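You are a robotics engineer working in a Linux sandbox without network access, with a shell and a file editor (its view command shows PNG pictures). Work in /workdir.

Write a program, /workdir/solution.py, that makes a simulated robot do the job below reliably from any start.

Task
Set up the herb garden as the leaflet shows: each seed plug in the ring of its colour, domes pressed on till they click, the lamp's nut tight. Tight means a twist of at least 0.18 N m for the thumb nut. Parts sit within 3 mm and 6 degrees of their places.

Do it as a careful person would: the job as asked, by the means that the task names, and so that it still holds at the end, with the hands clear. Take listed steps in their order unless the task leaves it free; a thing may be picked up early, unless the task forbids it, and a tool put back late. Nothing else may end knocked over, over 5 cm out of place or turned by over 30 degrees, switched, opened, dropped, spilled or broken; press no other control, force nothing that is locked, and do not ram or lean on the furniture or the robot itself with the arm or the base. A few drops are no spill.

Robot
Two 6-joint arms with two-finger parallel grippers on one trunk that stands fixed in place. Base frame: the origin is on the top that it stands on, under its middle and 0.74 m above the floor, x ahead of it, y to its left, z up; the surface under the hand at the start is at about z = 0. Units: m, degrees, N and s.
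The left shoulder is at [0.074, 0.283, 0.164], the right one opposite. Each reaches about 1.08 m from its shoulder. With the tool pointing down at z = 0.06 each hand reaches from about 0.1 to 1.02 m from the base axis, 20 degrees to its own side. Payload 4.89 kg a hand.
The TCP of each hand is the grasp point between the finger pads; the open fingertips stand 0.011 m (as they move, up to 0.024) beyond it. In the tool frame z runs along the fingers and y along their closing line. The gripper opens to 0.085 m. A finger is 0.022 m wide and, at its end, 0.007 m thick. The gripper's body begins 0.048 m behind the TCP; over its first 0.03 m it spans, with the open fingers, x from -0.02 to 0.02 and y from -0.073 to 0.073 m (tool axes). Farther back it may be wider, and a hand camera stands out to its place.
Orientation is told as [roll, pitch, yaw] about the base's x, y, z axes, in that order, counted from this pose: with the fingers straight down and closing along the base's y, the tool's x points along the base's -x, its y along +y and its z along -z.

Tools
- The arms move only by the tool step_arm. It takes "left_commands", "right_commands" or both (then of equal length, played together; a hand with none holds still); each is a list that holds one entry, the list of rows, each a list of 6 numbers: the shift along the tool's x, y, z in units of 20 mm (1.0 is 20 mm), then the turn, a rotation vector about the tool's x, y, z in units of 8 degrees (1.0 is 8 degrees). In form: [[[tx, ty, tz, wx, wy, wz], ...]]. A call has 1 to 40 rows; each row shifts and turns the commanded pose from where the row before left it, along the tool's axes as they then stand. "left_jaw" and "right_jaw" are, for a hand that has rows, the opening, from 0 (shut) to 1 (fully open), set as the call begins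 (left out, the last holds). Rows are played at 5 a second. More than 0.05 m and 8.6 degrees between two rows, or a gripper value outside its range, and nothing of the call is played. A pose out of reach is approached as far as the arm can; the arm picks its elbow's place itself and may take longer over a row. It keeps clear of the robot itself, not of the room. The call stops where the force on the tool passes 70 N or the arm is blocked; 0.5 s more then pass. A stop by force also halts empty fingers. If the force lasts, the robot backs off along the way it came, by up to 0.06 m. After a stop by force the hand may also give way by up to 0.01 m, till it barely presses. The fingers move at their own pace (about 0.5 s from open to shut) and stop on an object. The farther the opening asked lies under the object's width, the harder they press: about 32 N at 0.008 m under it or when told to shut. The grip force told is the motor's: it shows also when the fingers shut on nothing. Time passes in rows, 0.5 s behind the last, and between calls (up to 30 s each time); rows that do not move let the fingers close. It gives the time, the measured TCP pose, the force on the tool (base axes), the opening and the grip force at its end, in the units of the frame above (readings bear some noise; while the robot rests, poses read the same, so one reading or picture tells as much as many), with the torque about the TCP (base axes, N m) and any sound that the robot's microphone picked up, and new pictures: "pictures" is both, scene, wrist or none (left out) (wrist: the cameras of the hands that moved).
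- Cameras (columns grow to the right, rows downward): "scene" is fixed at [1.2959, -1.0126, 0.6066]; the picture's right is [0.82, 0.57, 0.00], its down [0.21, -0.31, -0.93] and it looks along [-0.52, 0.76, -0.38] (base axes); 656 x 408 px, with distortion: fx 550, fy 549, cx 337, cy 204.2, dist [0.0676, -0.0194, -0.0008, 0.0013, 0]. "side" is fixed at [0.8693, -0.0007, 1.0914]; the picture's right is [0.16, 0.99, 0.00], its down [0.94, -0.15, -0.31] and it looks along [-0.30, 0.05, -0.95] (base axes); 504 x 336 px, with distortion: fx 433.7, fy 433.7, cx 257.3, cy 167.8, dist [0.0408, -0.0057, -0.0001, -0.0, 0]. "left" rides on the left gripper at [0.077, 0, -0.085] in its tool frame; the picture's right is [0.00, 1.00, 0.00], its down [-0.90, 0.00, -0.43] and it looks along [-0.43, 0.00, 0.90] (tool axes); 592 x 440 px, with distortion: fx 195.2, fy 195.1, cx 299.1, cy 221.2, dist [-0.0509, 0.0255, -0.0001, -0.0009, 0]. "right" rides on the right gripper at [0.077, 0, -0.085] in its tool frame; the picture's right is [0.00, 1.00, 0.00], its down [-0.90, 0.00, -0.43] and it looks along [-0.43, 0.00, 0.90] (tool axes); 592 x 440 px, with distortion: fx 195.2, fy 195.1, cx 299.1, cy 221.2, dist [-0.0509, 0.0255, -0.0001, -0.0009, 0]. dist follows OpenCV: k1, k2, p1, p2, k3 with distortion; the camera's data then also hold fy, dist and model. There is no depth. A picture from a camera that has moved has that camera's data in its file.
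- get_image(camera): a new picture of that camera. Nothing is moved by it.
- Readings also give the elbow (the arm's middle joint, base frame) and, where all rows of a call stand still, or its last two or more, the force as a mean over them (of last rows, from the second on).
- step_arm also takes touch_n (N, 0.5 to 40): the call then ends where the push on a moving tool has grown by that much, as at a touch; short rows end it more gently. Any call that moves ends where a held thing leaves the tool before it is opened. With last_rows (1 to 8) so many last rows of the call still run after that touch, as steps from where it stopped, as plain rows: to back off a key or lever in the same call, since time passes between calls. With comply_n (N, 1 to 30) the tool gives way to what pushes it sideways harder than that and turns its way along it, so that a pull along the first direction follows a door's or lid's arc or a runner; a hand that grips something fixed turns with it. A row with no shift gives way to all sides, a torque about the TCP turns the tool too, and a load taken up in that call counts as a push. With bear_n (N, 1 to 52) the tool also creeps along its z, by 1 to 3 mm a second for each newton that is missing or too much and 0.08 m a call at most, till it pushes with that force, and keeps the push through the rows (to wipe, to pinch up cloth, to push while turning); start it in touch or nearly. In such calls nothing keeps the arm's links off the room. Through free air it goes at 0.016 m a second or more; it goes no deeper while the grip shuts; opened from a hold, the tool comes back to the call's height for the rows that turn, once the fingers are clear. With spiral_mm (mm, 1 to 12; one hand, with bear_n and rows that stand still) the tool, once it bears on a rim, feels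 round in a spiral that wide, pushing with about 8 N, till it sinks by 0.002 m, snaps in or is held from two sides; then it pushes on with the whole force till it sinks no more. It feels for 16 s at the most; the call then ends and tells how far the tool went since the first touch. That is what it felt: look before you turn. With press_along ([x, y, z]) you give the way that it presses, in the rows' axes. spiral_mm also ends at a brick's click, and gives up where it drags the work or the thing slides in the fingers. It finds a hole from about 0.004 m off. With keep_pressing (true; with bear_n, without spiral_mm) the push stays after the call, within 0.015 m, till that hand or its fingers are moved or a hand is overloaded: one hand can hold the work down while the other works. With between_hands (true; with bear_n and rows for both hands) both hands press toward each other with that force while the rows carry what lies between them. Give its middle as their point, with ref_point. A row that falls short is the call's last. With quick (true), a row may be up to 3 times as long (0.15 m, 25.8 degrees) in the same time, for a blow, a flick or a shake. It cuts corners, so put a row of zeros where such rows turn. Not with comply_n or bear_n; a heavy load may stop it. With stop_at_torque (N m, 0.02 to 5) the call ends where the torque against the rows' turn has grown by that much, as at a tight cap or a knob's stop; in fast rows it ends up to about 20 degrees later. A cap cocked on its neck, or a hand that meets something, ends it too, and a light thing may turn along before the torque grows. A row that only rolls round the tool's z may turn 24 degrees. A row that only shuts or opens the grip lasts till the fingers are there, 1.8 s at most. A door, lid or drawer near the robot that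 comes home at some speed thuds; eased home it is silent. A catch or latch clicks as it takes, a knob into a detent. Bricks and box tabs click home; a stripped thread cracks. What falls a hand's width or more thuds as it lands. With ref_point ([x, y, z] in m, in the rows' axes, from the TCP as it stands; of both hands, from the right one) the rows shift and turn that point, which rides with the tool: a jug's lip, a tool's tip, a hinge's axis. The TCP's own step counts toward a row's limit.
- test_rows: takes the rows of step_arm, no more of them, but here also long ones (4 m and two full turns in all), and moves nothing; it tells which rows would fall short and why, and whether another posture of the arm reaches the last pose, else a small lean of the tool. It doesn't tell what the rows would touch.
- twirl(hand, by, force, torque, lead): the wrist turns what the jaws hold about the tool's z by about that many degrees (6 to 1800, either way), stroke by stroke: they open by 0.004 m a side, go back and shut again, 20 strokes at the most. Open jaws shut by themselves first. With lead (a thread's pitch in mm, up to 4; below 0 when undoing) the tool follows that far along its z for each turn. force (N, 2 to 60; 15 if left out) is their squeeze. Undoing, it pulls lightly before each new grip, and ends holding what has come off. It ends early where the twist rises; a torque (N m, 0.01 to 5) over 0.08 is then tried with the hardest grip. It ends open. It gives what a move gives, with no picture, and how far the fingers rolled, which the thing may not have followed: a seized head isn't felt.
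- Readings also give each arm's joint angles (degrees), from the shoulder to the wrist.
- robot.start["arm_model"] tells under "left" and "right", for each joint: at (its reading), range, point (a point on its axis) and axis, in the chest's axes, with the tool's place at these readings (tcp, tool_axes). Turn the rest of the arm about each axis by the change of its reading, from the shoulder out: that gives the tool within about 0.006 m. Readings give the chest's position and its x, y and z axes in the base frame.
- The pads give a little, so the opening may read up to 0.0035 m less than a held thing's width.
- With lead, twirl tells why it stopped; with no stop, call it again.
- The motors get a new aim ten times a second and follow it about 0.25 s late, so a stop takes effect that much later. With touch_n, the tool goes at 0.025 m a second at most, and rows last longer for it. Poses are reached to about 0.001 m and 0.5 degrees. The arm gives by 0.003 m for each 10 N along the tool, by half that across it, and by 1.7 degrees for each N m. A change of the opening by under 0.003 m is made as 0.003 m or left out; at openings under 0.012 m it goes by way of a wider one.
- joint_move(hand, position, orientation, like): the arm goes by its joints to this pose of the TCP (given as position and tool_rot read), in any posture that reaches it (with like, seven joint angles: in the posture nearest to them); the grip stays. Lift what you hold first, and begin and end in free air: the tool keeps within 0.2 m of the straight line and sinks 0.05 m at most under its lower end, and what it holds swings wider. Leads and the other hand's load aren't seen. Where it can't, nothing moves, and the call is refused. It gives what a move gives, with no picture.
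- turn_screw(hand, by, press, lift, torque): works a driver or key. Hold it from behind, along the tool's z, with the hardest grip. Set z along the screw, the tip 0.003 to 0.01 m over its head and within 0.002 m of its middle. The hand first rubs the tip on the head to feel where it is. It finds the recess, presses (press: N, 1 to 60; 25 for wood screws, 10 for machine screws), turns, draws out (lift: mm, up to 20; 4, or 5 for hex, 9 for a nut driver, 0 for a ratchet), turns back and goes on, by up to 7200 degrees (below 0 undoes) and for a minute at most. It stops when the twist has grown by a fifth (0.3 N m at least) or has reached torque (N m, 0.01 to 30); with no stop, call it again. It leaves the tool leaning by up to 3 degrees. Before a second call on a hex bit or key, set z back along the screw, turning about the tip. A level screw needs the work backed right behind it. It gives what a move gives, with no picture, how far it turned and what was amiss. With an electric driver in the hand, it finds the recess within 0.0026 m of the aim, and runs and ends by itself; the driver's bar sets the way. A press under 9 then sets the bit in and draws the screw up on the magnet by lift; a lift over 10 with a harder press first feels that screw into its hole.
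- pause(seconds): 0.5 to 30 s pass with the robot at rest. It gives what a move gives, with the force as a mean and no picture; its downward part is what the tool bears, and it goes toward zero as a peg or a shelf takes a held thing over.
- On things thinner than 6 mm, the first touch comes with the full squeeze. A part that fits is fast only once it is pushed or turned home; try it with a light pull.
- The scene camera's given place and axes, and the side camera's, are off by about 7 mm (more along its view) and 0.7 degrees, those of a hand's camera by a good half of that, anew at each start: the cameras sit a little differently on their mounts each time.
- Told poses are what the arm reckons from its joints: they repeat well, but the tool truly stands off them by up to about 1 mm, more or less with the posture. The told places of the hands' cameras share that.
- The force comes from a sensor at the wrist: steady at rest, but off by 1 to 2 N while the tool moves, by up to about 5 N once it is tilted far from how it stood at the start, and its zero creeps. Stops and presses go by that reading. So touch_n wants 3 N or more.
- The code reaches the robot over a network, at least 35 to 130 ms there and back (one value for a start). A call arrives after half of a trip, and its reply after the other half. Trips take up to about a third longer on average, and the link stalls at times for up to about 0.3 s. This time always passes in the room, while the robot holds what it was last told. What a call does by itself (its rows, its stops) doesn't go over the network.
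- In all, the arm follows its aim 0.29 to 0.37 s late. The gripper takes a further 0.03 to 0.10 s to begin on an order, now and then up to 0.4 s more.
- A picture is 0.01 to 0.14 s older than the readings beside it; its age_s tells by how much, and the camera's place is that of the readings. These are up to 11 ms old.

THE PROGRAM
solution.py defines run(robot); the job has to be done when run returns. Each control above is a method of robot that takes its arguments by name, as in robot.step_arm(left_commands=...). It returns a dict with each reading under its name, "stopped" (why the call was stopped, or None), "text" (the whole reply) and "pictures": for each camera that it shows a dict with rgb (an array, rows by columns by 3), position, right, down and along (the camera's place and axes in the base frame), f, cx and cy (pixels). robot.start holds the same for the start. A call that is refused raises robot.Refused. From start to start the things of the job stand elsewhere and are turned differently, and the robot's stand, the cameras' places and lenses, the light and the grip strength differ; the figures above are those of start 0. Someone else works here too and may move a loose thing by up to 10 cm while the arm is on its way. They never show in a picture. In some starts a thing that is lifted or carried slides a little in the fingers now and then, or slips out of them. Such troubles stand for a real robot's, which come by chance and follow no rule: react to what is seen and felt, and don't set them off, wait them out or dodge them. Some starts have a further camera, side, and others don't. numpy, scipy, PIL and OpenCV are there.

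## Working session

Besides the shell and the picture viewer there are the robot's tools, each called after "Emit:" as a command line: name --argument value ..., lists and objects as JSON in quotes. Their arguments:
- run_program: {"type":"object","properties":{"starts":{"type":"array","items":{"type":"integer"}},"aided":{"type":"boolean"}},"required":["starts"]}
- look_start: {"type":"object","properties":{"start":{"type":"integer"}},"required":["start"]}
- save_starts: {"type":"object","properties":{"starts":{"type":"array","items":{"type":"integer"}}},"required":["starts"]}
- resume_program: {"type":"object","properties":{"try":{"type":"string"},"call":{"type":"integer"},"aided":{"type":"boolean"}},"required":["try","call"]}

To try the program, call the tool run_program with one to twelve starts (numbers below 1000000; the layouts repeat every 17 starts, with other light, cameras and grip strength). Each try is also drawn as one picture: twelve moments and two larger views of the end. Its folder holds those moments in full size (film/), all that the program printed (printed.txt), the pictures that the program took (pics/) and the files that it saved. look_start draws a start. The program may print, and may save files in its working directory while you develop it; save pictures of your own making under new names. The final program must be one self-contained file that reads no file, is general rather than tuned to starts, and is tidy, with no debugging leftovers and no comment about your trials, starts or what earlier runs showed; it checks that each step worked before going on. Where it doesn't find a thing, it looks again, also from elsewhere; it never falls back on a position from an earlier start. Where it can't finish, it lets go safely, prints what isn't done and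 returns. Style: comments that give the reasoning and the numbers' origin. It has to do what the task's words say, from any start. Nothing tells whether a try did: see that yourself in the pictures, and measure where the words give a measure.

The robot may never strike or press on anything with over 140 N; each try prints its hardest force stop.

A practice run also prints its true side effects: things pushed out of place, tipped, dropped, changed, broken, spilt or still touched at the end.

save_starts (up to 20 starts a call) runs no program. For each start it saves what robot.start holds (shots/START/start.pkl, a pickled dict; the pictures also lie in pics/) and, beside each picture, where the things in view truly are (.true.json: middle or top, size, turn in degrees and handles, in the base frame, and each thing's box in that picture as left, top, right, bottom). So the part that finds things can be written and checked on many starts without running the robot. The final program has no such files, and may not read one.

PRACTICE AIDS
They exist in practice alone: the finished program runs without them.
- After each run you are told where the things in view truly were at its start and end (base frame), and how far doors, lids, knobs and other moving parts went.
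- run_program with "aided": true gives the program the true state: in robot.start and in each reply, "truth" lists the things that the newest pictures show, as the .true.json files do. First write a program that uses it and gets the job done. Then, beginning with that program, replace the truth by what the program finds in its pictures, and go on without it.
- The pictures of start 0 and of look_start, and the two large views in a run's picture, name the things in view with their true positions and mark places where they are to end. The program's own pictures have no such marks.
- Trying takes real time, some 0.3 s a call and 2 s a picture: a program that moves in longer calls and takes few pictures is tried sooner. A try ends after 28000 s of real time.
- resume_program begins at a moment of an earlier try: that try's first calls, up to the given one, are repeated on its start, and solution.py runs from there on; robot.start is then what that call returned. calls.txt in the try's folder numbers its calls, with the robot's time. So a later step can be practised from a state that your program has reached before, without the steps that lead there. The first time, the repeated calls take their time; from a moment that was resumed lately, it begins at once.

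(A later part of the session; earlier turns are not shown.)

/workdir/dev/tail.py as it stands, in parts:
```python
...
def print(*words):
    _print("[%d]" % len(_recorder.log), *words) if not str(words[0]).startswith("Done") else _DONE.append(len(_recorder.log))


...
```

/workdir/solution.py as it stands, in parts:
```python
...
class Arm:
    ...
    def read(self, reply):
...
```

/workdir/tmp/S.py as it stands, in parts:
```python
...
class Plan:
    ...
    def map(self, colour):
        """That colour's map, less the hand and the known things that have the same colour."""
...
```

Emit:
run_program --starts '[212,213,214,215,216,217,218,219,220,221,222,223]'

```text
start 212: the program ran to its end; ended at 958 s after 336 calls; force stops 0; side effects: none; picture: runs/030_start212/film.png
truly, at the start (base frame, m): herb tank middle [0.549, -0.11, 0.038], turned -172.0 degrees; planting deck middle [0.451, -0.406, 0.016], turned 84.0 degrees; net basket middle [0.539, -0.505, 0.035], turned 84.0 degrees; basil seed plug middle [0.628, 0.237, 0.04], turned 94.0 degrees; net basket middle [0.548, -0.416, 0.035], turned 84.0 degrees; chive seed plug middle [0.637, 0.103, 0.04], turned 94.0 degrees; net basket middle [0.557, -0.326, 0.035], turned 84.0 degrees; catnip seed plug middle [0.632, 0.169, 0.04], turned 94.0 degrees; lamp post middle [0.56, 0.198, 0.022], turned -176.0 degrees; grow lamp middle [0.46, 0.191, 0.019], turned 94.0 degrees; clear dome middle [0.615, -0.512, 0.023], turned 84.0 degrees; clear dome middle [0.624, -0.423, 0.023], turned 84.0 degrees; clear dome middle [0.632, -0.334, 0.023], turned 84.0 degrees; thumb nut middle [0.624, 0.302, 0.013], turned 94.0 degrees; herb garden tray middle [0.526, -0.414, 0.008],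 turned 84.0 degrees; herb garden leaflet middle [0.23, 0.006, 0.133], turned 81.0 degrees
truly, at the end (base frame, m): herb tank middle [0.504, -0.086, 0.038], turned -172.0 degrees; planting deck middle [0.502, -0.074, 0.079], turned -172.0 degrees; net basket middle [0.503, -0.079, 0.074], turned 130.0 degrees; basil seed plug middle [0.583, -0.068, 0.083], turned 62.0 degrees; net basket middle [0.582, -0.068, 0.074], turned 123.0 degrees; chive seed plug middle [0.503, -0.079, 0.083], turned 63.0 degrees; net basket middle [0.424, -0.09, 0.074], turned 120.0 degrees; catnip seed plug middle [0.425, -0.09, 0.083], turned 65.0 degrees; lamp post middle [0.511, -0.139, 0.139], turned -172.0 degrees; grow lamp middle [0.506, -0.107, 0.228], turned -173.0 degrees; clear dome middle [0.424, -0.09, 0.116], turned 133.0 degrees; clear dome middle [0.582, -0.068, 0.116], turned 127.0 degrees; clear dome middle [0.503, -0.079, 0.116], turned 101.0 degrees; thumb nut middle [0.51, -0.138, 0.246], turned 42.0 degrees; herb garden tray middle [0.526, -0.414, 0.008], turned 84.0 degrees
Looking again: the tank is not where it was seen.
Done: deck.
Done: green basket.
Done: purple basket.
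Done: orange basket.
Done: green plug.
Done: purple plug.
Done: orange plug.
Done: green dome.
Done: purple dome.
Done: orange dome.
The post has to be tried again: the post is not in the fingers.
Done: post.
Done: lamp.
Done: thumb nut.
The herb garden is set up.

start 213: the program ran to its end; ended at 869 s after 306 calls; force stops 0; side effects: none; picture: runs/030_start213/film.png
truly, at the start (base frame, m): herb tank middle [0.506, -0.037, 0.038], turned 158.0 degrees; planting deck middle [0.45, -0.315, 0.016], turned 87.0 degrees; net basket middle [0.543, -0.409, 0.035], turned 87.0 degrees; basil seed plug middle [0.621, 0.304, 0.04], turned 84.0 degrees; net basket middle [0.547, -0.32, 0.035], turned 87.0 degrees; chive seed plug middle [0.606, 0.17, 0.04], turned 84.0 degrees; net basket middle [0.551, -0.23, 0.035], turned 87.0 degrees; catnip seed plug middle [0.613, 0.237, 0.04], turned 84.0 degrees; lamp post middle [0.547, 0.277, 0.022], turned 174.0 degrees; grow lamp middle [0.447, 0.288, 0.019], turned 84.0 degrees; clear dome middle [0.619, -0.413, 0.023], turned 87.0 degrees; clear dome middle [0.623, -0.323, 0.023], turned 87.0 degrees; clear dome middle [0.627, -0.234, 0.023], turned 87.0 degrees; thumb nut middle [0.628, 0.369, 0.013], turned 84.0 degrees; herb garden tray middle [0.525, -0.319, 0.008], turned 87.0 degrees; herb garden tray middle [0.525, 0.279, 0.009], turned 84.0 degrees
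truly, at the end (base frame, m): herb tank middle [0.506, -0.037, 0.038], turned 157.0 degrees; planting deck middle [0.511, -0.026, 0.079], turned 157.0 degrees; net basket middle [0.583, -0.062, 0.074], turned 125.0 degrees; basil seed plug middle [0.583, -0.062, 0.083], turned 45.0 degrees; net basket middle [0.51, -0.031, 0.074], turned 112.0 degrees; chive seed plug middle [0.51, -0.031, 0.083], turned 58.0 degrees; net basket middle [0.435, -0.001, 0.074], turned 122.0 degrees; catnip seed plug middle [0.436, 0.0, 0.083], turned 44.0 degrees; lamp post middle [0.485, -0.087, 0.139], turned 157.0 degrees; grow lamp middle [0.498, -0.057, 0.228], turned 156.0 degrees; clear dome middle [0.583, -0.062, 0.116], turned 126.0 degrees; clear dome middle [0.51, -0.031, 0.116], turned 121.0 degrees; clear dome middle [0.435, -0.001, 0.116], turned 112.0 degrees; thumb nut middle [0.486, -0.086, 0.246], turned 10.0 degrees; green shorts middle [0.286, -0.612, 0.036], its own corners (two of the hem, then the upper outer ends) [[0.246, -0.66, 0.005], [0.356, -0.641, 0.005], [0.373, -0.663, 0.03], [0.243, -0.703, 0.009]], the middle of its top edge [0.371, -0.62, 0.049], 19% lying open; clothes basket middle [0.295, -0.61, 0.043], turned 90.0 degrees
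Done: deck.
Done: green basket.
Done: purple basket.
Done: orange basket.
Done: green plug.
Done: purple plug.
Done: orange plug.
Done: green dome.
Done: purple dome.
Done: orange dome.
Done: post.
Done: lamp.
Done: thumb nut.
The herb garden is set up.

start 214: the program ran to its end; ended at 889 s after 312 calls; force stops 0; side effects: none; picture: runs/030_start214/film.png
truly, at the start (base frame, m): herb tank middle [0.544, -0.144, 0.038], turned -12.0 degrees; planting deck middle [0.441, -0.403, 0.016], turned 85.0 degrees; net basket middle [0.53, -0.501, 0.035], turned 85.0 degrees; basil seed plug middle [0.626, 0.238, 0.04], turned 87.0 degrees; net basket middle [0.537, -0.411, 0.035], turned 85.0 degrees; chive seed plug middle [0.619, 0.104, 0.04], turned 87.0 degrees; net basket middle [0.545, -0.322, 0.035], turned 85.0 degrees; catnip seed plug middle [0.622, 0.171, 0.04], turned 87.0 degrees; lamp post middle [0.554, 0.208, 0.022], turned 177.0 degrees; grow lamp middle [0.454, 0.212, 0.019], turned 87.0 degrees; clear dome middle [0.606, -0.507, 0.023], turned 85.0 degrees; clear dome middle [0.613, -0.417, 0.023], turned 85.0 degrees; clear dome middle [0.62, -0.328, 0.023], turned 85.0 degrees; thumb nut middle [0.629, 0.303, 0.013], turned 87.0 degrees; herb garden tray middle [0.532, 0.208, 0.009], turned 87.0 degrees; herb garden tray middle [0.516, -0.409, 0.008], turned 85.0 degrees
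truly, at the end (base frame, m): herb tank middle [0.544, -0.145, 0.038], turned -12.0 degrees; planting deck middle [0.542, -0.157, 0.079], turned -12.0 degrees; net basket middle [0.544, -0.151, 0.074], turned 124.0 degrees; basil seed plug middle [0.466, -0.135, 0.083], turned 45.0 degrees; net basket middle [0.465, -0.134, 0.074], turned 121.0 degrees; chive seed plug middle [0.544, -0.151, 0.083], turned 63.0 degrees; net basket middle [0.622, -0.168, 0.074], turned 106.0 degrees; catnip seed plug middle [0.622, -0.168, 0.083], turned 58.0 degrees; lamp post middle [0.555, -0.092, 0.139], turned -12.0 degrees; grow lamp middle [0.548, -0.123, 0.228], turned -13.0 degrees; clear dome middle [0.622, -0.168, 0.116], turned 117.0 degrees; clear dome middle [0.465, -0.134, 0.116], turned 118.0 degrees; clear dome middle [0.544, -0.151, 0.116], turned 105.0 degrees; thumb nut middle [0.555, -0.093, 0.246], turned 31.0 degrees; herb garden leaflet middle [0.199, -0.095, 0.133], turned 98.0 degrees; herb garden tray middle [0.516, -0.409, 0.008], turned 85.0 degrees
Done: deck.
Done: green basket.
Done: purple basket.
Done: orange basket.
Done: green plug.
Done: purple plug.
Done: orange plug.
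Done: green dome.
Done: purple dome.
Done: orange dome.
Done: post.
Done: lamp.
Done: thumb nut.
The herb garden is set up.

start 215: the program ran to its end; ended at 892 s after 318 calls; force stops 0; side effects: none; picture: runs/030_start215/film.png
truly, at the start (base frame, m): herb tank middle [0.53, -0.131, 0.038], turned -154.0 degrees; planting deck middle [0.442, -0.414, 0.016], turned 88.0 degrees; net basket middle [0.535, -0.507, 0.035], turned 88.0 degrees; basil seed plug middle [0.606, 0.276, 0.04], turned 98.0 degrees; net basket middle [0.539, -0.417, 0.035], turned 88.0 degrees; chive seed plug middle [0.626, 0.143, 0.04], turned 98.0 degrees; net basket middle [0.542, -0.328, 0.035], turned 88.0 degrees; catnip seed plug middle [0.616, 0.209, 0.04], turned 98.0 degrees; lamp post middle [0.542, 0.232, 0.022], turned -172.0 degrees; grow lamp middle [0.443, 0.216, 0.019], turned 98.0 degrees; clear dome middle [0.611, -0.51, 0.023], turned 88.0 degrees; clear dome middle [0.615, -0.42, 0.023], turned 88.0 degrees; clear dome middle [0.618, -0.33, 0.023], turned 88.0 degrees; thumb nut middle [0.597, 0.34, 0.013], turned 98.0 degrees; herb garden tray middle [0.52, 0.228, 0.009], turned 98.0 degrees; herb garden tray middle [0.517, -0.416, 0.008], turned 88.0 degrees
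truly, at the end (base frame, m): herb tank middle [0.53, -0.131, 0.038], turned -154.0 degrees; planting deck middle [0.525, -0.121, 0.079], turned -153.0 degrees; net basket middle [0.529, -0.126, 0.074], turned 124.0 degrees; basil seed plug middle [0.6, -0.089, 0.083], turned 67.0 degrees; net basket middle [0.6, -0.09, 0.074], turned 114.0 degrees; chive seed plug middle [0.529, -0.125, 0.083], turned 75.0 degrees; net basket middle [0.457, -0.162, 0.074], turned 101.0 degrees; catnip seed plug middle [0.457, -0.162, 0.083], turned 65.0 degrees; lamp post middle [0.554, -0.18, 0.139], turned 26.0 degrees; grow lamp middle [0.539, -0.151, 0.228], turned -154.0 degrees; clear dome middle [0.529, -0.126, 0.116], turned 125.0 degrees; clear dome middle [0.6, -0.09, 0.116], turned 114.0 degrees; clear dome middle [0.457, -0.162, 0.116], turned 117.0 degrees; thumb nut middle [0.553, -0.179, 0.246], turned 33.0 degrees; herb garden tray middle [0.517, -0.416, 0.008], turned 88.0 degrees; herb garden leaflet middle [0.203, -0.074, 0.133], turned 101.0 degrees
Done: deck.
Done: green basket.
Done: purple basket.
Done: orange basket.
Done: green plug.
Done: purple plug.
Done: orange plug.
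Done: green dome.
Done: purple dome.
Done: orange dome.
Done: post.
The lamp has to be tried again: the fingers met something on the way to the lamp.
The lamp has to be tried again: the lamp was not where it had been seen.
Done: lamp.
Done: thumb nut.
The herb garden is set up.

start 216: the program ran to its end; ended at 896 s after 307 calls; force stops 0; side effects: none; picture: runs/030_start216/film.png
truly, at the start (base frame, m): herb tank middle [0.482, -0.095, 0.038], turned 12.0 degrees; planting deck middle [0.391, -0.354, 0.016], turned 87.0 degrees; net basket middle [0.483, -0.448, 0.035], turned 87.0 degrees; basil seed plug middle [0.571, 0.278, 0.04], turned 96.0 degrees; net basket middle [0.488, -0.358, 0.035], turned 87.0 degrees; chive seed plug middle [0.586, 0.143, 0.04], turned 96.0 degrees; net basket middle [0.492, -0.269, 0.035], turned 87.0 degrees; catnip seed plug middle [0.579, 0.21, 0.04], turned 96.0 degrees; lamp post middle [0.505, 0.236, 0.022], turned -174.0 degrees; grow lamp middle [0.406, 0.225, 0.019], turned 96.0 degrees; clear dome middle [0.559, -0.452, 0.023], turned 87.0 degrees; clear dome middle [0.564, -0.362, 0.023], turned 87.0 degrees; clear dome middle [0.568, -0.273, 0.023], turned 87.0 degrees; thumb nut middle [0.565, 0.342, 0.013], turned 96.0 degrees; herb garden tray middle [0.466, -0.357, 0.008], turned 87.0 degrees; herb garden leaflet middle [0.16, -0.067, 0.133], turned 89.0 degrees
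truly, at the end (base frame, m): herb tank middle [0.482, -0.095, 0.038], turned 12.0 degrees; planting deck middle [0.485, -0.106, 0.079], turned 12.0 degrees; net basket middle [0.562, -0.083, 0.074], turned 97.0 degrees; basil seed plug middle [0.406, -0.117, 0.083], turned 47.0 degrees; net basket middle [0.406, -0.116, 0.074], turned 128.0 degrees; chive seed plug middle [0.485, -0.099, 0.083], turned 66.0 degrees; net basket middle [0.485, -0.099, 0.074], turned 115.0 degrees; catnip seed plug middle [0.562, -0.083, 0.083], turned 66.0 degrees; lamp post middle [0.471, -0.042, 0.139], turned 12.0 degrees; grow lamp middle [0.478, -0.074, 0.228], turned 11.0 degrees; clear dome middle [0.562, -0.083, 0.116], turned 82.0 degrees; clear dome middle [0.406, -0.116, 0.116], turned 113.0 degrees; clear dome middle [0.485, -0.099, 0.116], turned 114.0 degrees; thumb nut middle [0.471, -0.043, 0.246], turned 40.0 degrees; herb garden leaflet middle [0.16, -0.066, 0.133], turned 89.0 degrees; herb garden tray middle [0.466, -0.357, 0.008], turned 87.0 degrees
Looking from elsewhere: the right arm can't get there.
Looking from elsewhere: the right arm can't get there.
Done: deck.
Done: green basket.
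Done: purple basket.
Done: orange basket.
Done: green plug.
Done: purple plug.
Done: orange plug.
Done: green dome.
Done: purple dome.
Done: orange dome.
Done: post.
Done: lamp.
Done: thumb nut.
The herb garden is set up.

start 217: the program ran to its end; ended at 1181 s after 449 calls; force stops 0; side effects: none; picture: runs/030_start217/film.png
truly, at the start (base frame, m): herb tank middle [0.5, -0.055, 0.038], turned -36.0 degrees; planting deck middle [0.396, -0.374, 0.016], turned 92.0 degrees; net basket middle [0.496, -0.461, 0.035], turned 92.0 degrees; basil seed plug middle [0.56, 0.314, 0.04], turned 93.0 degrees; net basket middle [0.493, -0.371, 0.035], turned 92.0 degrees; chive seed plug middle [0.566, 0.179, 0.04], turned 93.0 degrees; net basket middle [0.491, -0.282, 0.035], turned 92.0 degrees; catnip seed plug middle [0.563, 0.246, 0.04], turned 93.0 degrees; lamp post middle [0.491, 0.276, 0.022], turned -177.0 degrees; grow lamp middle [0.391, 0.271, 0.019], turned 93.0 degrees; clear dome middle [0.572, -0.458, 0.023], turned 92.0 degrees; clear dome middle [0.569, -0.369, 0.023], turned 92.0 degrees; clear dome middle [0.566, -0.279, 0.023], turned 92.0 degrees; thumb nut middle [0.557, 0.379, 0.013], turned 93.0 degrees; herb garden tray middle [0.471, -0.372, 0.008], turned 92.0 degrees; herb garden tray middle [0.469, 0.275, 0.009], turned 93.0 degrees
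truly, at the end (base frame, m): herb tank middle [0.5, -0.055, 0.038], turned -36.0 degrees; planting deck middle [0.494, -0.064, 0.079], turned -36.0 degrees; net basket middle [0.564, -0.105, 0.074], turned 100.0 degrees; basil seed plug middle [0.434, -0.012, 0.083], turned 64.0 degrees; net basket middle [0.433, -0.012, 0.074], turned 143.0 degrees; chive seed plug middle [0.499, -0.059, 0.083], turned 72.0 degrees; net basket middle [0.499, -0.059, 0.074], turned 134.0 degrees; catnip seed plug middle [0.565, -0.105, 0.083], turned 17.0 degrees; lamp post middle [0.531, -0.01, 0.139], turned -36.0 degrees; grow lamp middle [0.511, -0.036, 0.228], turned -37.0 degrees; clear dome middle [0.564, -0.105, 0.116], turned 124.0 degrees; clear dome middle [0.433, -0.012, 0.116], turned 134.0 degrees; clear dome middle [0.499, -0.059, 0.116], turned 113.0 degrees; thumb nut middle [0.53, -0.011, 0.246], turned 18.0 degrees; herb garden tray middle [0.469, 0.275, 0.009], turned 93.0 degrees; herb garden tray middle [0.471, -0.372, 0.008], turned 92.0 degrees
Done: deck.
Done: green basket.
Done: purple basket.
The orange basket has to be tried again: the basket does not go in.
Done: orange basket.
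Done: green plug.
Done: purple plug.
The orange plug has to be tried again: the orange plug was not where it had been seen.
The orange plug has to be tried again: the left arm finds no free way.
The orange plug has to be tried again: the orange plug could not be taken as it lay.
Done: orange plug.
Done: green dome.
Done: purple dome.
Done: orange dome.
Done: post.
Done: lamp.
Done: thumb nut.
The herb garden is set up.

start 218: the program ran to its end; ended at 927 s after 340 calls; force stops 0; side effects: none; picture: runs/030_start218/film.png
truly, at the start (base frame, m): herb tank middle [0.546, -0.012, 0.038], turned -47.0 degrees; planting deck middle [0.449, -0.319, 0.016], turned 89.0 degrees; net basket middle [0.545, -0.41, 0.035], turned 89.0 degrees; basil seed plug middle [0.607, 0.33, 0.04], turned 90.0 degrees; net basket middle [0.546, -0.32, 0.035], turned 89.0 degrees; chive seed plug middle [0.607, 0.195, 0.04], turned 90.0 degrees; net basket middle [0.547, -0.231, 0.035], turned 89.0 degrees; catnip seed plug middle [0.607, 0.262, 0.04], turned 90.0 degrees; lamp post middle [0.537, 0.296, 0.022], turned -180.0 degrees; grow lamp middle [0.436, 0.295, 0.019], turned 90.0 degrees; clear dome middle [0.621, -0.411, 0.023], turned 89.0 degrees; clear dome middle [0.622, -0.321, 0.023], turned 89.0 degrees; clear dome middle [0.623, -0.232, 0.023], turned 89.0 degrees; thumb nut middle [0.607, 0.395, 0.013], turned 90.0 degrees; herb garden tray middle [0.515, 0.295, 0.009], turned 90.0 degrees; herb garden tray middle [0.524, -0.32, 0.008], turned 89.0 degrees
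truly, at the end (base frame, m): herb tank middle [0.546, -0.012, 0.038], turned -47.0 degrees; planting deck middle [0.538, -0.02, 0.079], turned -46.0 degrees; net basket middle [0.488, 0.042, 0.074], turned 131.0 degrees; basil seed plug middle [0.488, 0.042, 0.083], turned 62.0 degrees; net basket middle [0.541, -0.015, 0.074], turned 129.0 degrees; chive seed plug middle [0.541, -0.016, 0.083], turned 69.0 degrees; net basket middle [0.597, -0.074, 0.074], turned 96.0 degrees; catnip seed plug middle [0.597, -0.075, 0.083], turned 61.0 degrees; lamp post middle [0.585, 0.025, 0.139], turned -47.0 degrees; grow lamp middle [0.561, 0.003, 0.228], turned -48.0 degrees; clear dome middle [0.488, 0.042, 0.116], turned 134.0 degrees; clear dome middle [0.541, -0.015, 0.116], turned 115.0 degrees; clear dome middle [0.597, -0.074, 0.116], turned 104.0 degrees; thumb nut middle [0.584, 0.024, 0.246], turned 22.0 degrees; herb garden tray middle [0.524, -0.32, 0.008], turned 89.0 degrees; herb garden tray middle [0.515, 0.295, 0.009], turned 90.0 degrees
Done: deck.
Done: green basket.
Done: purple basket.
Done: orange basket.
Done: green plug.
Done: purple plug.
Done: orange plug.
Done: green dome.
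Done: purple dome.
Done: orange dome.
Done: post.
Done: lamp.
Done: thumb nut.
The herb garden is set up.

start 219: the program ran to its end; ended at 905 s after 340 calls; force stops 0; side effects: none; picture: runs/030_start219/film.png
truly, at the start (base frame, m): herb tank middle [0.521, -0.013, 0.038], turned 88.0 degrees; planting deck middle [0.451, -0.332, 0.016], turned 94.0 degrees; net basket middle [0.555, -0.414, 0.035], turned 94.0 degrees; basil seed plug middle [0.61, 0.361, 0.04], turned 87.0 degrees; net basket middle [0.548, -0.325, 0.035], turned 94.0 degrees; chive seed plug middle [0.603, 0.227, 0.04], turned 87.0 degrees; net basket middle [0.541, -0.235, 0.035], turned 94.0 degrees; catnip seed plug middle [0.607, 0.294, 0.04], turned 87.0 degrees; lamp post middle [0.539, 0.331, 0.022], turned 177.0 degrees; grow lamp middle [0.438, 0.336, 0.019], turned 87.0 degrees; clear dome middle [0.631, -0.408, 0.023], turned 94.0 degrees; clear dome middle [0.624, -0.319, 0.023], turned 94.0 degrees; clear dome middle [0.617, -0.229, 0.023], turned 94.0 degrees; thumb nut middle [0.614, 0.426, 0.013], turned 87.0 degrees; herb garden tray middle [0.517, 0.331, 0.009], turned 87.0 degrees; herb garden tray middle [0.526, -0.326, 0.008], turned 94.0 degrees
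truly, at the end (base frame, m): herb tank middle [0.522, -0.013, 0.038], turned 88.0 degrees; planting deck middle [0.534, -0.013, 0.079], turned 88.0 degrees; net basket middle [0.526, -0.092, 0.074], turned 130.0 degrees; basil seed plug middle [0.526, -0.092, 0.083], turned 41.0 degrees; net basket middle [0.529, -0.013, 0.074], turned 141.0 degrees; chive seed plug middle [0.53, -0.013, 0.083], turned 54.0 degrees; net basket middle [0.531, 0.067, 0.074], turned 122.0 degrees; catnip seed plug middle [0.531, 0.068, 0.083], turned 79.0 degrees; lamp post middle [0.468, -0.012, 0.139], turned -92.0 degrees; grow lamp middle [0.5, -0.014, 0.228], turned 87.0 degrees; clear dome middle [0.526, -0.092, 0.116], turned 119.0 degrees; clear dome middle [0.529, -0.013, 0.116], turned 124.0 degrees; clear dome middle [0.531, 0.067, 0.116], turned 120.0 degrees; thumb nut middle [0.469, -0.012, 0.246], turned 33.0 degrees; herb garden leaflet middle [0.229, -0.104, 0.133], turned 96.0 degrees; herb garden tray middle [0.526, -0.326, 0.008], turned 94.0 degrees
Done: deck.
Done: green basket.
Done: purple basket.
Done: orange basket.
Done: green plug.
Done: purple plug.
Done: orange plug.
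Done: green dome.
Done: purple dome.
Done: orange dome.
Done: post.
Done: lamp.
Done: thumb nut.
The herb garden is set up.

start 220: the program ran to its end; ended at 863 s after 308 calls; force stops 0; side effects: none; picture: runs/030_start220/film.png
truly, at the start (base frame, m): herb tank middle [0.524, -0.069, 0.038], turned 8.0 degrees; planting deck middle [0.432, -0.401, 0.016], turned 90.0 degrees; net basket middle [0.529, -0.491, 0.035], turned 90.0 degrees; basil seed plug middle [0.605, 0.271, 0.04], turned 88.0 degrees; net basket middle [0.529, -0.401, 0.035], turned 90.0 degrees; chive seed plug middle [0.6, 0.136, 0.04], turned 88.0 degrees; net basket middle [0.529, -0.311, 0.035], turned 90.0 degrees; catnip seed plug middle [0.603, 0.203, 0.04], turned 88.0 degrees; lamp post middle [0.534, 0.239, 0.022], turned 178.0 degrees; grow lamp middle [0.433, 0.242, 0.019], turned 88.0 degrees; clear dome middle [0.605, -0.491, 0.023], turned 90.0 degrees; clear dome middle [0.605, -0.401, 0.023], turned 90.0 degrees; clear dome middle [0.605, -0.311, 0.023], turned 90.0 degrees; thumb nut middle [0.607, 0.336, 0.013], turned 88.0 degrees; herb garden tray middle [0.512, 0.239, 0.009], turned 88.0 degrees; herb garden tray middle [0.507, -0.401, 0.008], turned 90.0 degrees
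truly, at the end (base frame, m): herb tank middle [0.524, -0.069, 0.038], turned 8.0 degrees; planting deck middle [0.527, -0.081, 0.079], turned 8.0 degrees; net basket middle [0.526, -0.075, 0.074], turned 145.0 degrees; basil seed plug middle [0.447, -0.086, 0.083], turned 48.0 degrees; net basket middle [0.447, -0.087, 0.074], turned 127.0 degrees; chive seed plug middle [0.527, -0.075, 0.083], turned 66.0 degrees; net basket middle [0.606, -0.064, 0.074], turned 115.0 degrees; catnip seed plug middle [0.605, -0.064, 0.083], turned 63.0 degrees; lamp post middle [0.516, -0.016, 0.139], turned 8.0 degrees; grow lamp middle [0.521, -0.048, 0.228], turned 7.0 degrees; clear dome middle [0.526, -0.075, 0.116], turned 137.0 degrees; clear dome middle [0.447, -0.087, 0.116], turned 129.0 degrees; clear dome middle [0.606, -0.064, 0.116], turned 109.0 degrees; thumb nut middle [0.517, -0.017, 0.246], turned 33.0 degrees; herb garden tray middle [0.507, -0.401, 0.008], turned 90.0 degrees; herb garden tray middle [0.512, 0.239, 0.009], turned 88.0 degrees
Done: deck.
Done: green basket.
Done: purple basket.
Done: orange basket.
Done: green plug.
Done: purple plug.
Done: orange plug.
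Done: green dome.
Done: purple dome.
Done: orange dome.
Done: post.
Done: lamp.
Done: thumb nut.
The herb garden is set up.

start 221: the program ran to its end; ended at 915 s after 317 calls; force stops 0; side effects: none; picture: runs/030_start221/film.png
truly, at the start (base frame, m): herb tank middle [0.515, -0.074, 0.038], turned 7.0 degrees; planting deck middle [0.44, -0.315, 0.016], turned 90.0 degrees; net basket middle [0.537, -0.405, 0.035], turned 90.0 degrees; basil seed plug middle [0.636, 0.336, 0.04], turned 89.0 degrees; net basket middle [0.537, -0.315, 0.035], turned 90.0 degrees; chive seed plug middle [0.634, 0.201, 0.04], turned 89.0 degrees; net basket middle [0.537, -0.225, 0.035], turned 90.0 degrees; catnip seed plug middle [0.635, 0.268, 0.04], turned 89.0 degrees; lamp post middle [0.566, 0.303, 0.022], turned 179.0 degrees; grow lamp middle [0.465, 0.305, 0.019], turned 89.0 degrees; clear dome middle [0.613, -0.405, 0.023], turned 90.0 degrees; clear dome middle [0.613, -0.315, 0.023], turned 90.0 degrees; clear dome middle [0.613, -0.225, 0.023], turned 90.0 degrees; thumb nut middle [0.638, 0.401, 0.013], turned 89.0 degrees; herb garden tray middle [0.515, -0.315, 0.008], turned 90.0 degrees; herb garden tray middle [0.544, 0.303, 0.009], turned 89.0 degrees
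truly, at the end (base frame, m): herb tank middle [0.515, -0.074, 0.038], turned 7.0 degrees; planting deck middle [0.517, -0.086, 0.079], turned 7.0 degrees; net basket middle [0.437, -0.089, 0.074], turned 127.0 degrees; basil seed plug middle [0.437, -0.088, 0.083], turned 51.0 degrees; net basket middle [0.517, -0.08, 0.074], turned 117.0 degrees; chive seed plug middle [0.518, -0.08, 0.083], turned 62.0 degrees; net basket middle [0.596, -0.07, 0.074], turned 108.0 degrees; catnip seed plug middle [0.597, -0.07, 0.083], turned 51.0 degrees; lamp post middle [0.509, -0.021, 0.139], turned 7.0 degrees; grow lamp middle [0.512, -0.053, 0.228], turned 5.0 degrees; clear dome middle [0.437, -0.089, 0.116], turned 124.0 degrees; clear dome middle [0.517, -0.08, 0.116], turned 114.0 degrees; clear dome middle [0.596, -0.07, 0.116], turned 106.0 degrees; thumb nut middle [0.509, -0.022, 0.246], turned 13.0 degrees; herb garden leaflet middle [0.225, -0.1, 0.133], turned 96.0 degrees; herb garden tray middle [0.515, -0.315, 0.008], turned 90.0 degrees
Done: deck.
Done: green basket.
Done: purple basket.
The orange basket has to be tried again: the basket was not where it had been seen.
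Done: orange basket.
Done: green plug.
Done: purple plug.
Done: orange plug.
Done: green dome.
Done: purple dome.
Done: orange dome.
Done: post.
Done: lamp.
Done: thumb nut.
The herb garden is set up.

start 222: the program ran to its end; ended at 885 s after 310 calls; force stops 0; side effects: none; picture: runs/030_start222/film.png
truly, at the start (base frame, m): herb tank middle [0.528, -0.111, 0.038], turned 166.0 degrees; planting deck middle [0.448, -0.426, 0.016], turned 96.0 degrees; net basket middle [0.554, -0.504, 0.035], turned 96.0 degrees; basil seed plug middle [0.629, 0.232, 0.04], turned 91.0 degrees; net basket middle [0.544, -0.415, 0.035], turned 96.0 degrees; chive seed plug middle [0.631, 0.097, 0.04], turned 91.0 degrees; net basket middle [0.535, -0.326, 0.035], turned 96.0 degrees; catnip seed plug middle [0.63, 0.164, 0.04], turned 91.0 degrees; lamp post middle [0.56, 0.197, 0.022], turned -179.0 degrees; grow lamp middle [0.459, 0.196, 0.019], turned 91.0 degrees; clear dome middle [0.63, -0.496, 0.023], turned 96.0 degrees; clear dome middle [0.62, -0.407, 0.023], turned 96.0 degrees; clear dome middle [0.61, -0.318, 0.023], turned 96.0 degrees; thumb nut middle [0.629, 0.297, 0.013], turned 91.0 degrees; herb garden tray middle [0.523, -0.417, 0.008], turned 96.0 degrees; herb garden tray middle [0.538, 0.196, 0.009], turned 91.0 degrees
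truly, at the end (base frame, m): herb tank middle [0.528, -0.111, 0.038], turned 166.0 degrees; planting deck middle [0.531, -0.099, 0.079], turned 166.0 degrees; net basket middle [0.53, -0.105, 0.074], turned 137.0 degrees; basil seed plug middle [0.608, -0.125, 0.083], turned 62.0 degrees; net basket middle [0.607, -0.125, 0.074], turned 122.0 degrees; chive seed plug middle [0.53, -0.105, 0.083], turned 65.0 degrees; net basket middle [0.453, -0.086, 0.074], turned 133.0 degrees; catnip seed plug middle [0.453, -0.086, 0.083], turned 60.0 degrees; lamp post middle [0.515, -0.163, 0.139], turned -14.0 degrees; grow lamp middle [0.523, -0.132, 0.228], turned 164.0 degrees; clear dome middle [0.53, -0.105, 0.116], turned 143.0 degrees; clear dome middle [0.607, -0.125, 0.116], turned 124.0 degrees; clear dome middle [0.453, -0.086, 0.116], turned 124.0 degrees; thumb nut middle [0.515, -0.162, 0.246], turned 27.0 degrees; herb garden tray middle [0.523, -0.417, 0.008], turned 96.0 degrees; green shorts middle [0.286, -0.712, 0.036], its own corners (two of the hem, then the upper outer ends) [[0.246, -0.76, 0.005], [0.356, -0.741, 0.005], [0.373, -0.763, 0.03], [0.243, -0.803, 0.009]], the middle of its top edge [0.371, -0.72, 0.049], 19% lying open
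Done: deck.
Done: green basket.
Done: purple basket.
Done: orange basket.
Done: green plug.
Done: purple plug.
Done: orange plug.
Done: green dome.
Done: purple dome.
Done: orange dome.
Done: post.
Done: lamp.
Done: thumb nut.
The herb garden is set up.

start 223: the program ran to its end; ended at 820 s after 281 calls; force stops 0; side effects: none; picture: runs/030_start223/film.png
truly, at the start (base frame, m): herb tank middle [0.463, -0.093, 0.038], turned -33.0 degrees; planting deck middle [0.386, -0.408, 0.016], turned 89.0 degrees; net basket middle [0.481, -0.5, 0.035], turned 89.0 degrees; basil seed plug middle [0.568, 0.238, 0.04], turned 87.0 degrees; net basket middle [0.483, -0.41, 0.035], turned 89.0 degrees; chive seed plug middle [0.56, 0.103, 0.04], turned 87.0 degrees; net basket middle [0.486, -0.321, 0.035], turned 89.0 degrees; catnip seed plug middle [0.564, 0.17, 0.04], turned 87.0 degrees; lamp post middle [0.496, 0.207, 0.022], turned 177.0 degrees; grow lamp middle [0.396, 0.213, 0.019], turned 87.0 degrees; clear dome middle [0.557, -0.502, 0.023], turned 89.0 degrees; clear dome middle [0.559, -0.412, 0.023], turned 89.0 degrees; clear dome middle [0.562, -0.323, 0.023], turned 89.0 degrees; thumb nut middle [0.572, 0.303, 0.013], turned 87.0 degrees; herb garden tray middle [0.474, 0.208, 0.009], turned 87.0 degrees; herb garden tray middle [0.461, -0.41, 0.008], turned 89.0 degrees
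truly, at the end (base frame, m): herb tank middle [0.463, -0.093, 0.038], turned -33.0 degrees; planting deck middle [0.457, -0.103, 0.079], turned -33.0 degrees; net basket middle [0.528, -0.142, 0.074], turned 127.0 degrees; basil seed plug middle [0.394, -0.055, 0.083], turned 54.0 degrees; net basket middle [0.46, -0.098, 0.074], turned 129.0 degrees; chive seed plug middle [0.46, -0.098, 0.083], turned 70.0 degrees; net basket middle [0.394, -0.055, 0.074], turned 118.0 degrees; catnip seed plug middle [0.528, -0.142, 0.083], turned 57.0 degrees; lamp post middle [0.492, -0.047, 0.139], turned -33.0 degrees; grow lamp middle [0.473, -0.074, 0.228], turned -34.0 degrees; clear dome middle [0.528, -0.142, 0.116], turned 132.0 degrees; clear dome middle [0.394, -0.055, 0.116], turned 142.0 degrees; clear dome middle [0.46, -0.098, 0.116], turned 115.0 degrees; thumb nut middle [0.491, -0.048, 0.246], turned 41.0 degrees; herb garden tray middle [0.461, -0.41, 0.008], turned 89.0 degrees; herb garden tray middle [0.474, 0.208, 0.009], turned 87.0 degrees
Done: deck.
Done: green basket.
Done: purple basket.
Done: orange basket.
Done: green plug.
Done: purple plug.
Done: orange plug.
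Done: green dome.
Done: purple dome.
Done: orange dome.
Done: post.
Done: lamp.
Done: thumb nut.
The herb garden is set up.
```

```bash
cd /workdir; cmp solution.py runs/030_start212/solution.py && echo same; python3 - <<'E'
import re
s=open('dev/endcheck.py').read()
D='''D={212:"504 -86 -172 502 -74 -172 583 -68 503 -79 425 -90 511 -139 506 -107 -173 510 -138",
213:"506 -37 157 511 -26 157 583 -62 510 -31 436 0 485 -87 498 -57 156 486 -86",
214:"544 -145 -12 542 -157 -12 466 -135 544 -151 622 -168 555 -92 548 -123 -13 555 -93",
215:"530 -131 -154 525 -121 -153 600 -89 529 -125 457 -162 554 -180 539 -151 -154 553 -179",
216:"482 -95 12 485 -106 12 406 -117 485 -99 562 -83 471 -42 478 -74 11 471 -43",
217:"500 -55 -36 494 -64 -36 434 -12 499 -59 565 -105 531 -10 511 -36 -37 530 -11",
218:"546 -12 -47 538 -20 -46 488 42 541 -16 597 -75 585 25 561 3 -48 584 24",
219:"522 -13 88 534 -13 88 526 -92 530 -13 531 68 468 -12 500 -14 87 469 -12",
220:"524 -69 8 527 -81 8 447 -86 527 -75 605 -64 516 -16 521 -48 7 517 -17",
221:"515 -74 7 517 -86 7 437 -88 518 -80 597 -70 509 -21 512 -53 5 509 -22",
222:"528 -111 166 531 -99 166 608 -125 530 -105 453 -86 515 -163 523 -132 164 515 -162",
223:"463 -93 -33 457 -103 -33 394 -55 460 -98 528 -142 492 -47 473 -74 -34 491 -48"}
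'''
a=s.index('D={');b=s.index('for s,t')
exec(s[:a]+D+s[b:])
E
ls runs/030_start217/film | head -20; python3 - <<'E'
from PIL import Image
import glob
im=Image.open('/workdir/runs/030_start217/film.png');print(im.size)
E
```

```text
same
212 [1.0, 1.7, 1.8, 2.2, 1.7, 3.1, 3.0] yaw deck 0 lamp -1
213 [0.9, 1.9, 2.3, 1.8, 0.8, 2.6, 2.3] yaw deck 0 lamp -1
214 [1.1, 2.0, 1.4, 1.5, 1.0, 1.8, 1.9] yaw deck 0 lamp -1
215 [0.1, 2.2, 1.8, 1.4, 0.5, 2.2, 1.9] yaw deck 1 lamp 0
216 [0.7, 1.2, 2.2, 0.8, 1.0, 2.7, 1.9] yaw deck 0 lamp -1
217 [0.6, 1.8, 2.1, 3.6, 1.4, 3.2, 2.4] yaw deck 0 lamp -1
218 [0.4, 1.0, 1.2, 1.0, 1.4, 2.9, 2.7] yaw deck 1 lamp -1
219 [0.9, 1.9, 2.8, 1.6, 1.4, 2.7, 2.2] yaw deck 0 lamp -1
220 [1.7, 1.6, 2.4, 1.4, 1.6, 2.8, 2.6] yaw deck 0 lamp -1
221 [1.0, 1.2, 2.5, 2.0, 1.8, 2.9, 2.7] yaw deck 0 lamp -2
222 [1.1, 1.1, 1.2, 1.5, 1.5, 2.5, 2.4] yaw deck 0 lamp -2
223 [0.6, 1.5, 0.6, 1.3, 1.0, 3.3, 2.3] yaw deck 0 lamp -1
00_0s.png
01_45s.png
02_79s.png
03_126s.png
04_183s.png
05_265s.png
06_332s.png
07_468s.png
08_664s.png
09_879s.png
10_1029s.png
11_1181s.png
(1280, 1000)
```

View /workdir/runs/030_start217/film.png

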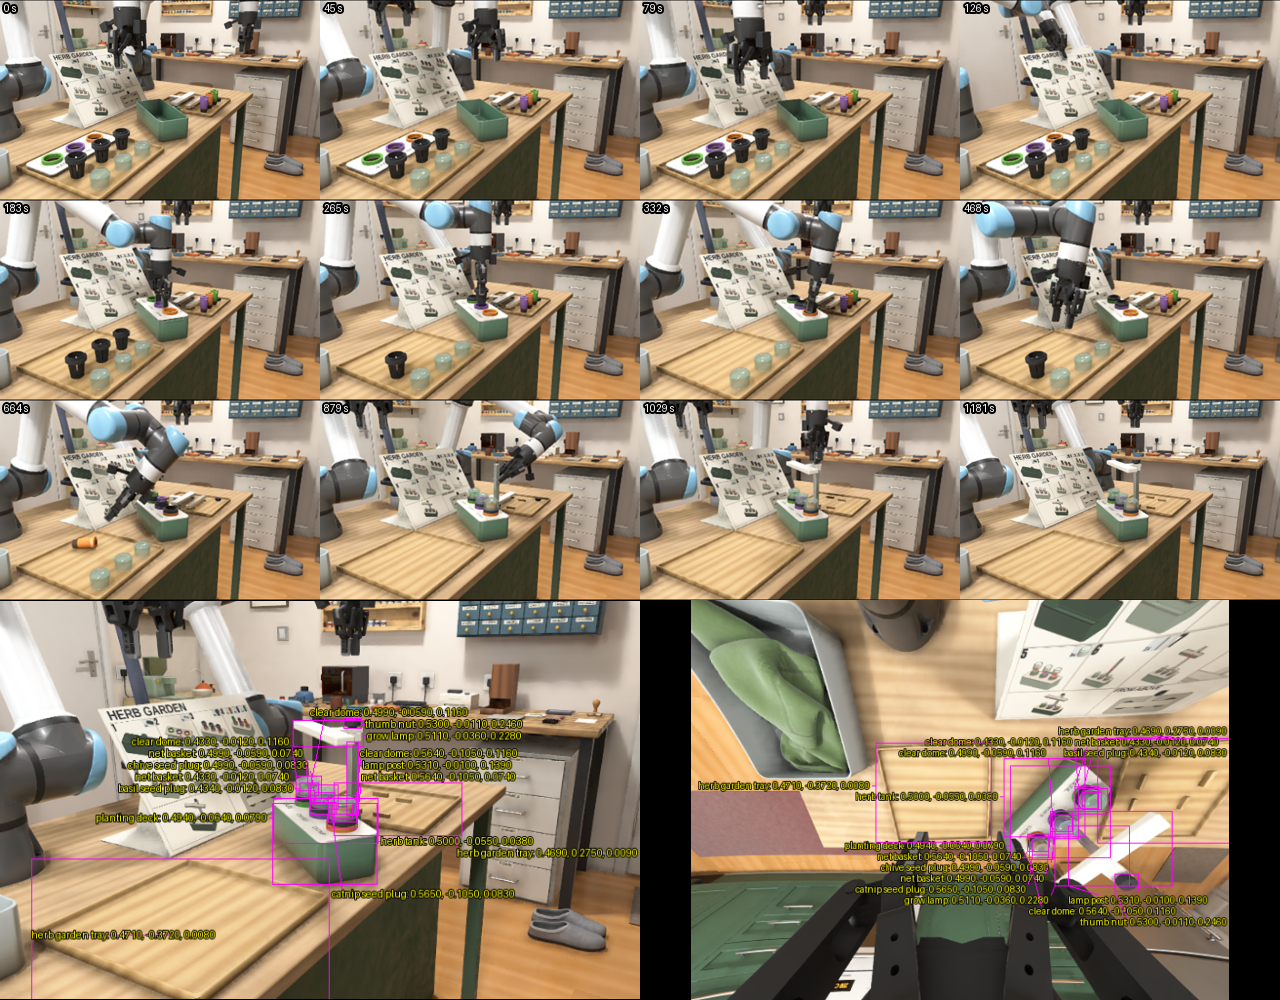

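```bash
cd /workdir/runs/030_start217; head -3 calls.txt | cut -c1-300; awk 'NR>=105 && NR<=150' calls.txt | cut -c1-150; ls pics/*.png | wc -l; ls pics/*.png | sed -n '28,90p' | xargs -n1 basename | tr '\n' ' '; cat pics/$(ls pics | grep json | sed -n 40p) | cut -c1-600
```

```text
1 6.0 s step_arm
2 6.1 s get_image
3 11.6 s step_arm
105 272.2 s step_arm
106 274.2 s step_arm
107 274.2 s get_image
108 281.3 s step_arm
109 281.4 s get_image
110 283.9 s step_arm
111 283.9 s get_image
112 285.4 s step_arm
113 288.3 s step_arm
114 290.1 s step_arm
115 295.8 s step_arm
116 295.8 s get_image
117 298.7 s step_arm
118 298.7 s get_image
119 300.4 s step_arm
120 301.7 s step_arm
121 305.2 s step_arm
122 307.6 s step_arm
123 311.9 s step_arm
124 311.9 s get_image
125 314.4 s step_arm
126 314.4 s get_image
127 316.1 s step_arm
128 319.7 s step_arm
129 322.1 s step_arm
130 324.5 s step_arm
131 324.5 s get_image
132 327.0 s step_arm
133 327.1 s get_image
134 328.8 s step_arm
135 332.3 s step_arm
136 334.8 s step_arm
137 337.1 s step_arm
138 337.2 s get_image
139 339.6 s step_arm
140 339.7 s get_image
141 341.4 s step_arm
142 344.9 s step_arm
143 347.3 s step_arm
144 349.7 s step_arm
145 349.7 s get_image
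146 352.2 s step_arm
147 352.3 s get_image
148 354.0 s step_arm
149 357.5 s step_arm
150 360.0 s step_arm
122
099_right.png 106_right.png 108_right.png 115_right.png 117_right.png 119_right.png 127_right.png 130_right.png 135_right.png 138_right.png 140_right.png 145_right.png 148_right.png 154_right.png 156_right.png 162_right.png 164_right.png 170_right.png 172_right.png 177_right.png 180_right.png 185_right.png 187_right.png 193_right.png 195_right.png 200_right.png 202_right.png 208_right.png 210_right.png 215_right.png 217_right.png 223_right.png 225_right.png 230_right.png 233_right.png 245_right.png 247_right.png 252_right.png 254_right.png 260_right.png 263_left.png 265_left.png 271_left.png 273_left.png 278_left.png 280_left.png 282_left.png 288_left.png 290_left.png 295_left.png 297_left.png 299_left.png 301_left.png 303_left.png 306_left.png 308_left.png 319_left.png 321_left.png 332_right.png 334_right.png 339_right.png 341_right.png 346_right.png {"position": [0.5577, -0.1582, 0.248], "right": [-0.9959, 0.0902, -0.0], "down": [0.0886, 0.9775, 0.1912], "along": [0.0172, 0.1905, -0.9816], "f": 195.2, "cx": 299.1, "cy": 221.2, "fy": 195.1, "dist": [-0.0509, 0.0255, -0.0001, -0.0009, 0], "model": "radial", "age_s": 0.034}
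```

```bash
cd /workdir; cat > dev/grid.py <<'E'
"""grid.py RUN cols scale x0,y0,x1,y1 n n n ... -> tmp/a.png"""
import sys,glob,cv2,numpy as np
run,cols,sc=sys.argv[1],int(sys.argv[2]),float(sys.argv[3]); x0,y0,x1,y1=map(int,sys.argv[4].split(','))
ims=[]
for n in sys.argv[5:]:
    f=glob.glob('/workdir/runs/%s/pics/%03d_*.png'%(run,int(n)))[0]
    im=cv2.resize(cv2.imread(f)[y0:y1,x0:x1],None,fx=sc,fy=sc,interpolation=cv2.INTER_CUBIC)
    cv2.putText(im,n,(4,18),0,.6,(0,255,255),2); ims.append(im)
while len(ims)%cols: ims.append(0*ims[0])
cv2.imwrite('/workdir/tmp/a.png',np.vstack([np.hstack(ims[i:i+cols]) for i in range(0,len(ims),cols)]))
E
python3 dev/grid.py 030_start217 4 1.6 180,120,420,340 119 127 130 135 138 140 148 156 172 210 247 254
```

```text
(no output)
```

View /workdir/tmp/a.png

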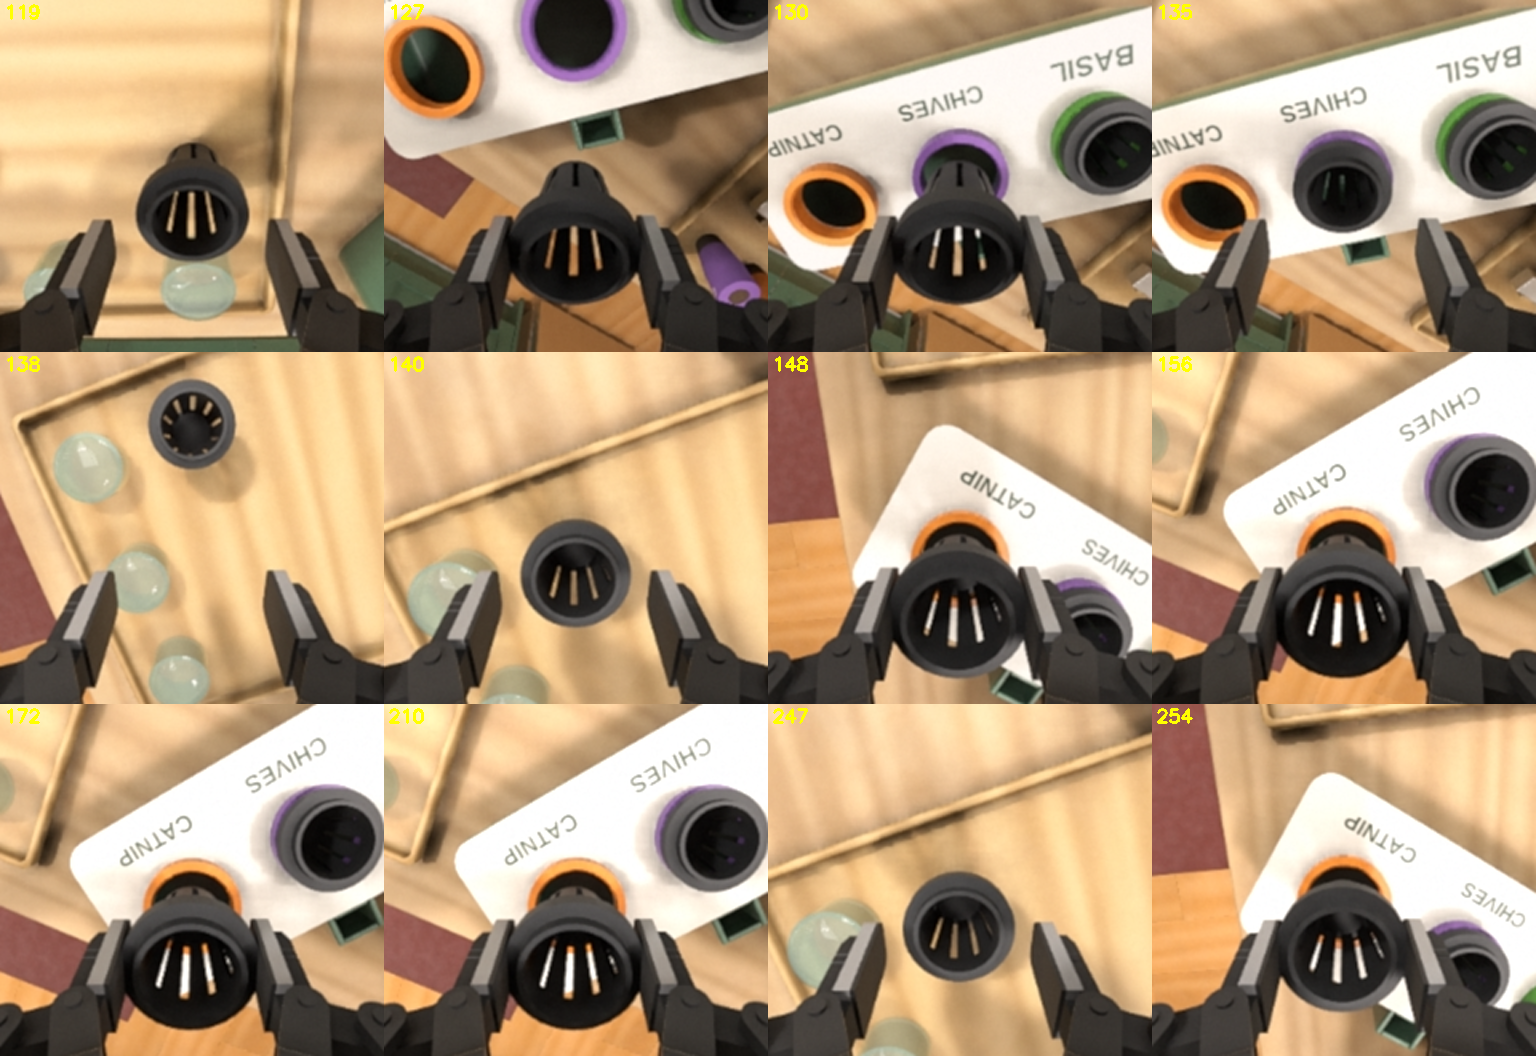

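```bash
cd /workdir; ls runs/030_start217/pics/*.png | xargs -n1 basename | tr '\n' ' ' | cut -c1-520; echo; python3 dev/grid.py 030_start217 4 0.8 60,20,540,400 263 265 278 280 282 295 297 299 303 306 308 319
```

```text
000_left.png 000_right.png 000_scene.png 000_side.png 003_right.png 007_right.png 010_right.png 012_right.png 015_right.png 017_right.png 022_left.png 024_left.png 027_left.png 029_left.png 034_right.png 037_right.png 039_right.png 043_left.png 046_left.png 050_right.png 064_right.png 068_right.png 070_right.png 079_right.png 082_right.png 094_right.png 097_right.png 099_right.png 106_right.png 108_right.png 115_right.png 117_right.png 119_right.png 127_right.png 130_right.png 135_right.png 138_right.png 140_right.
```

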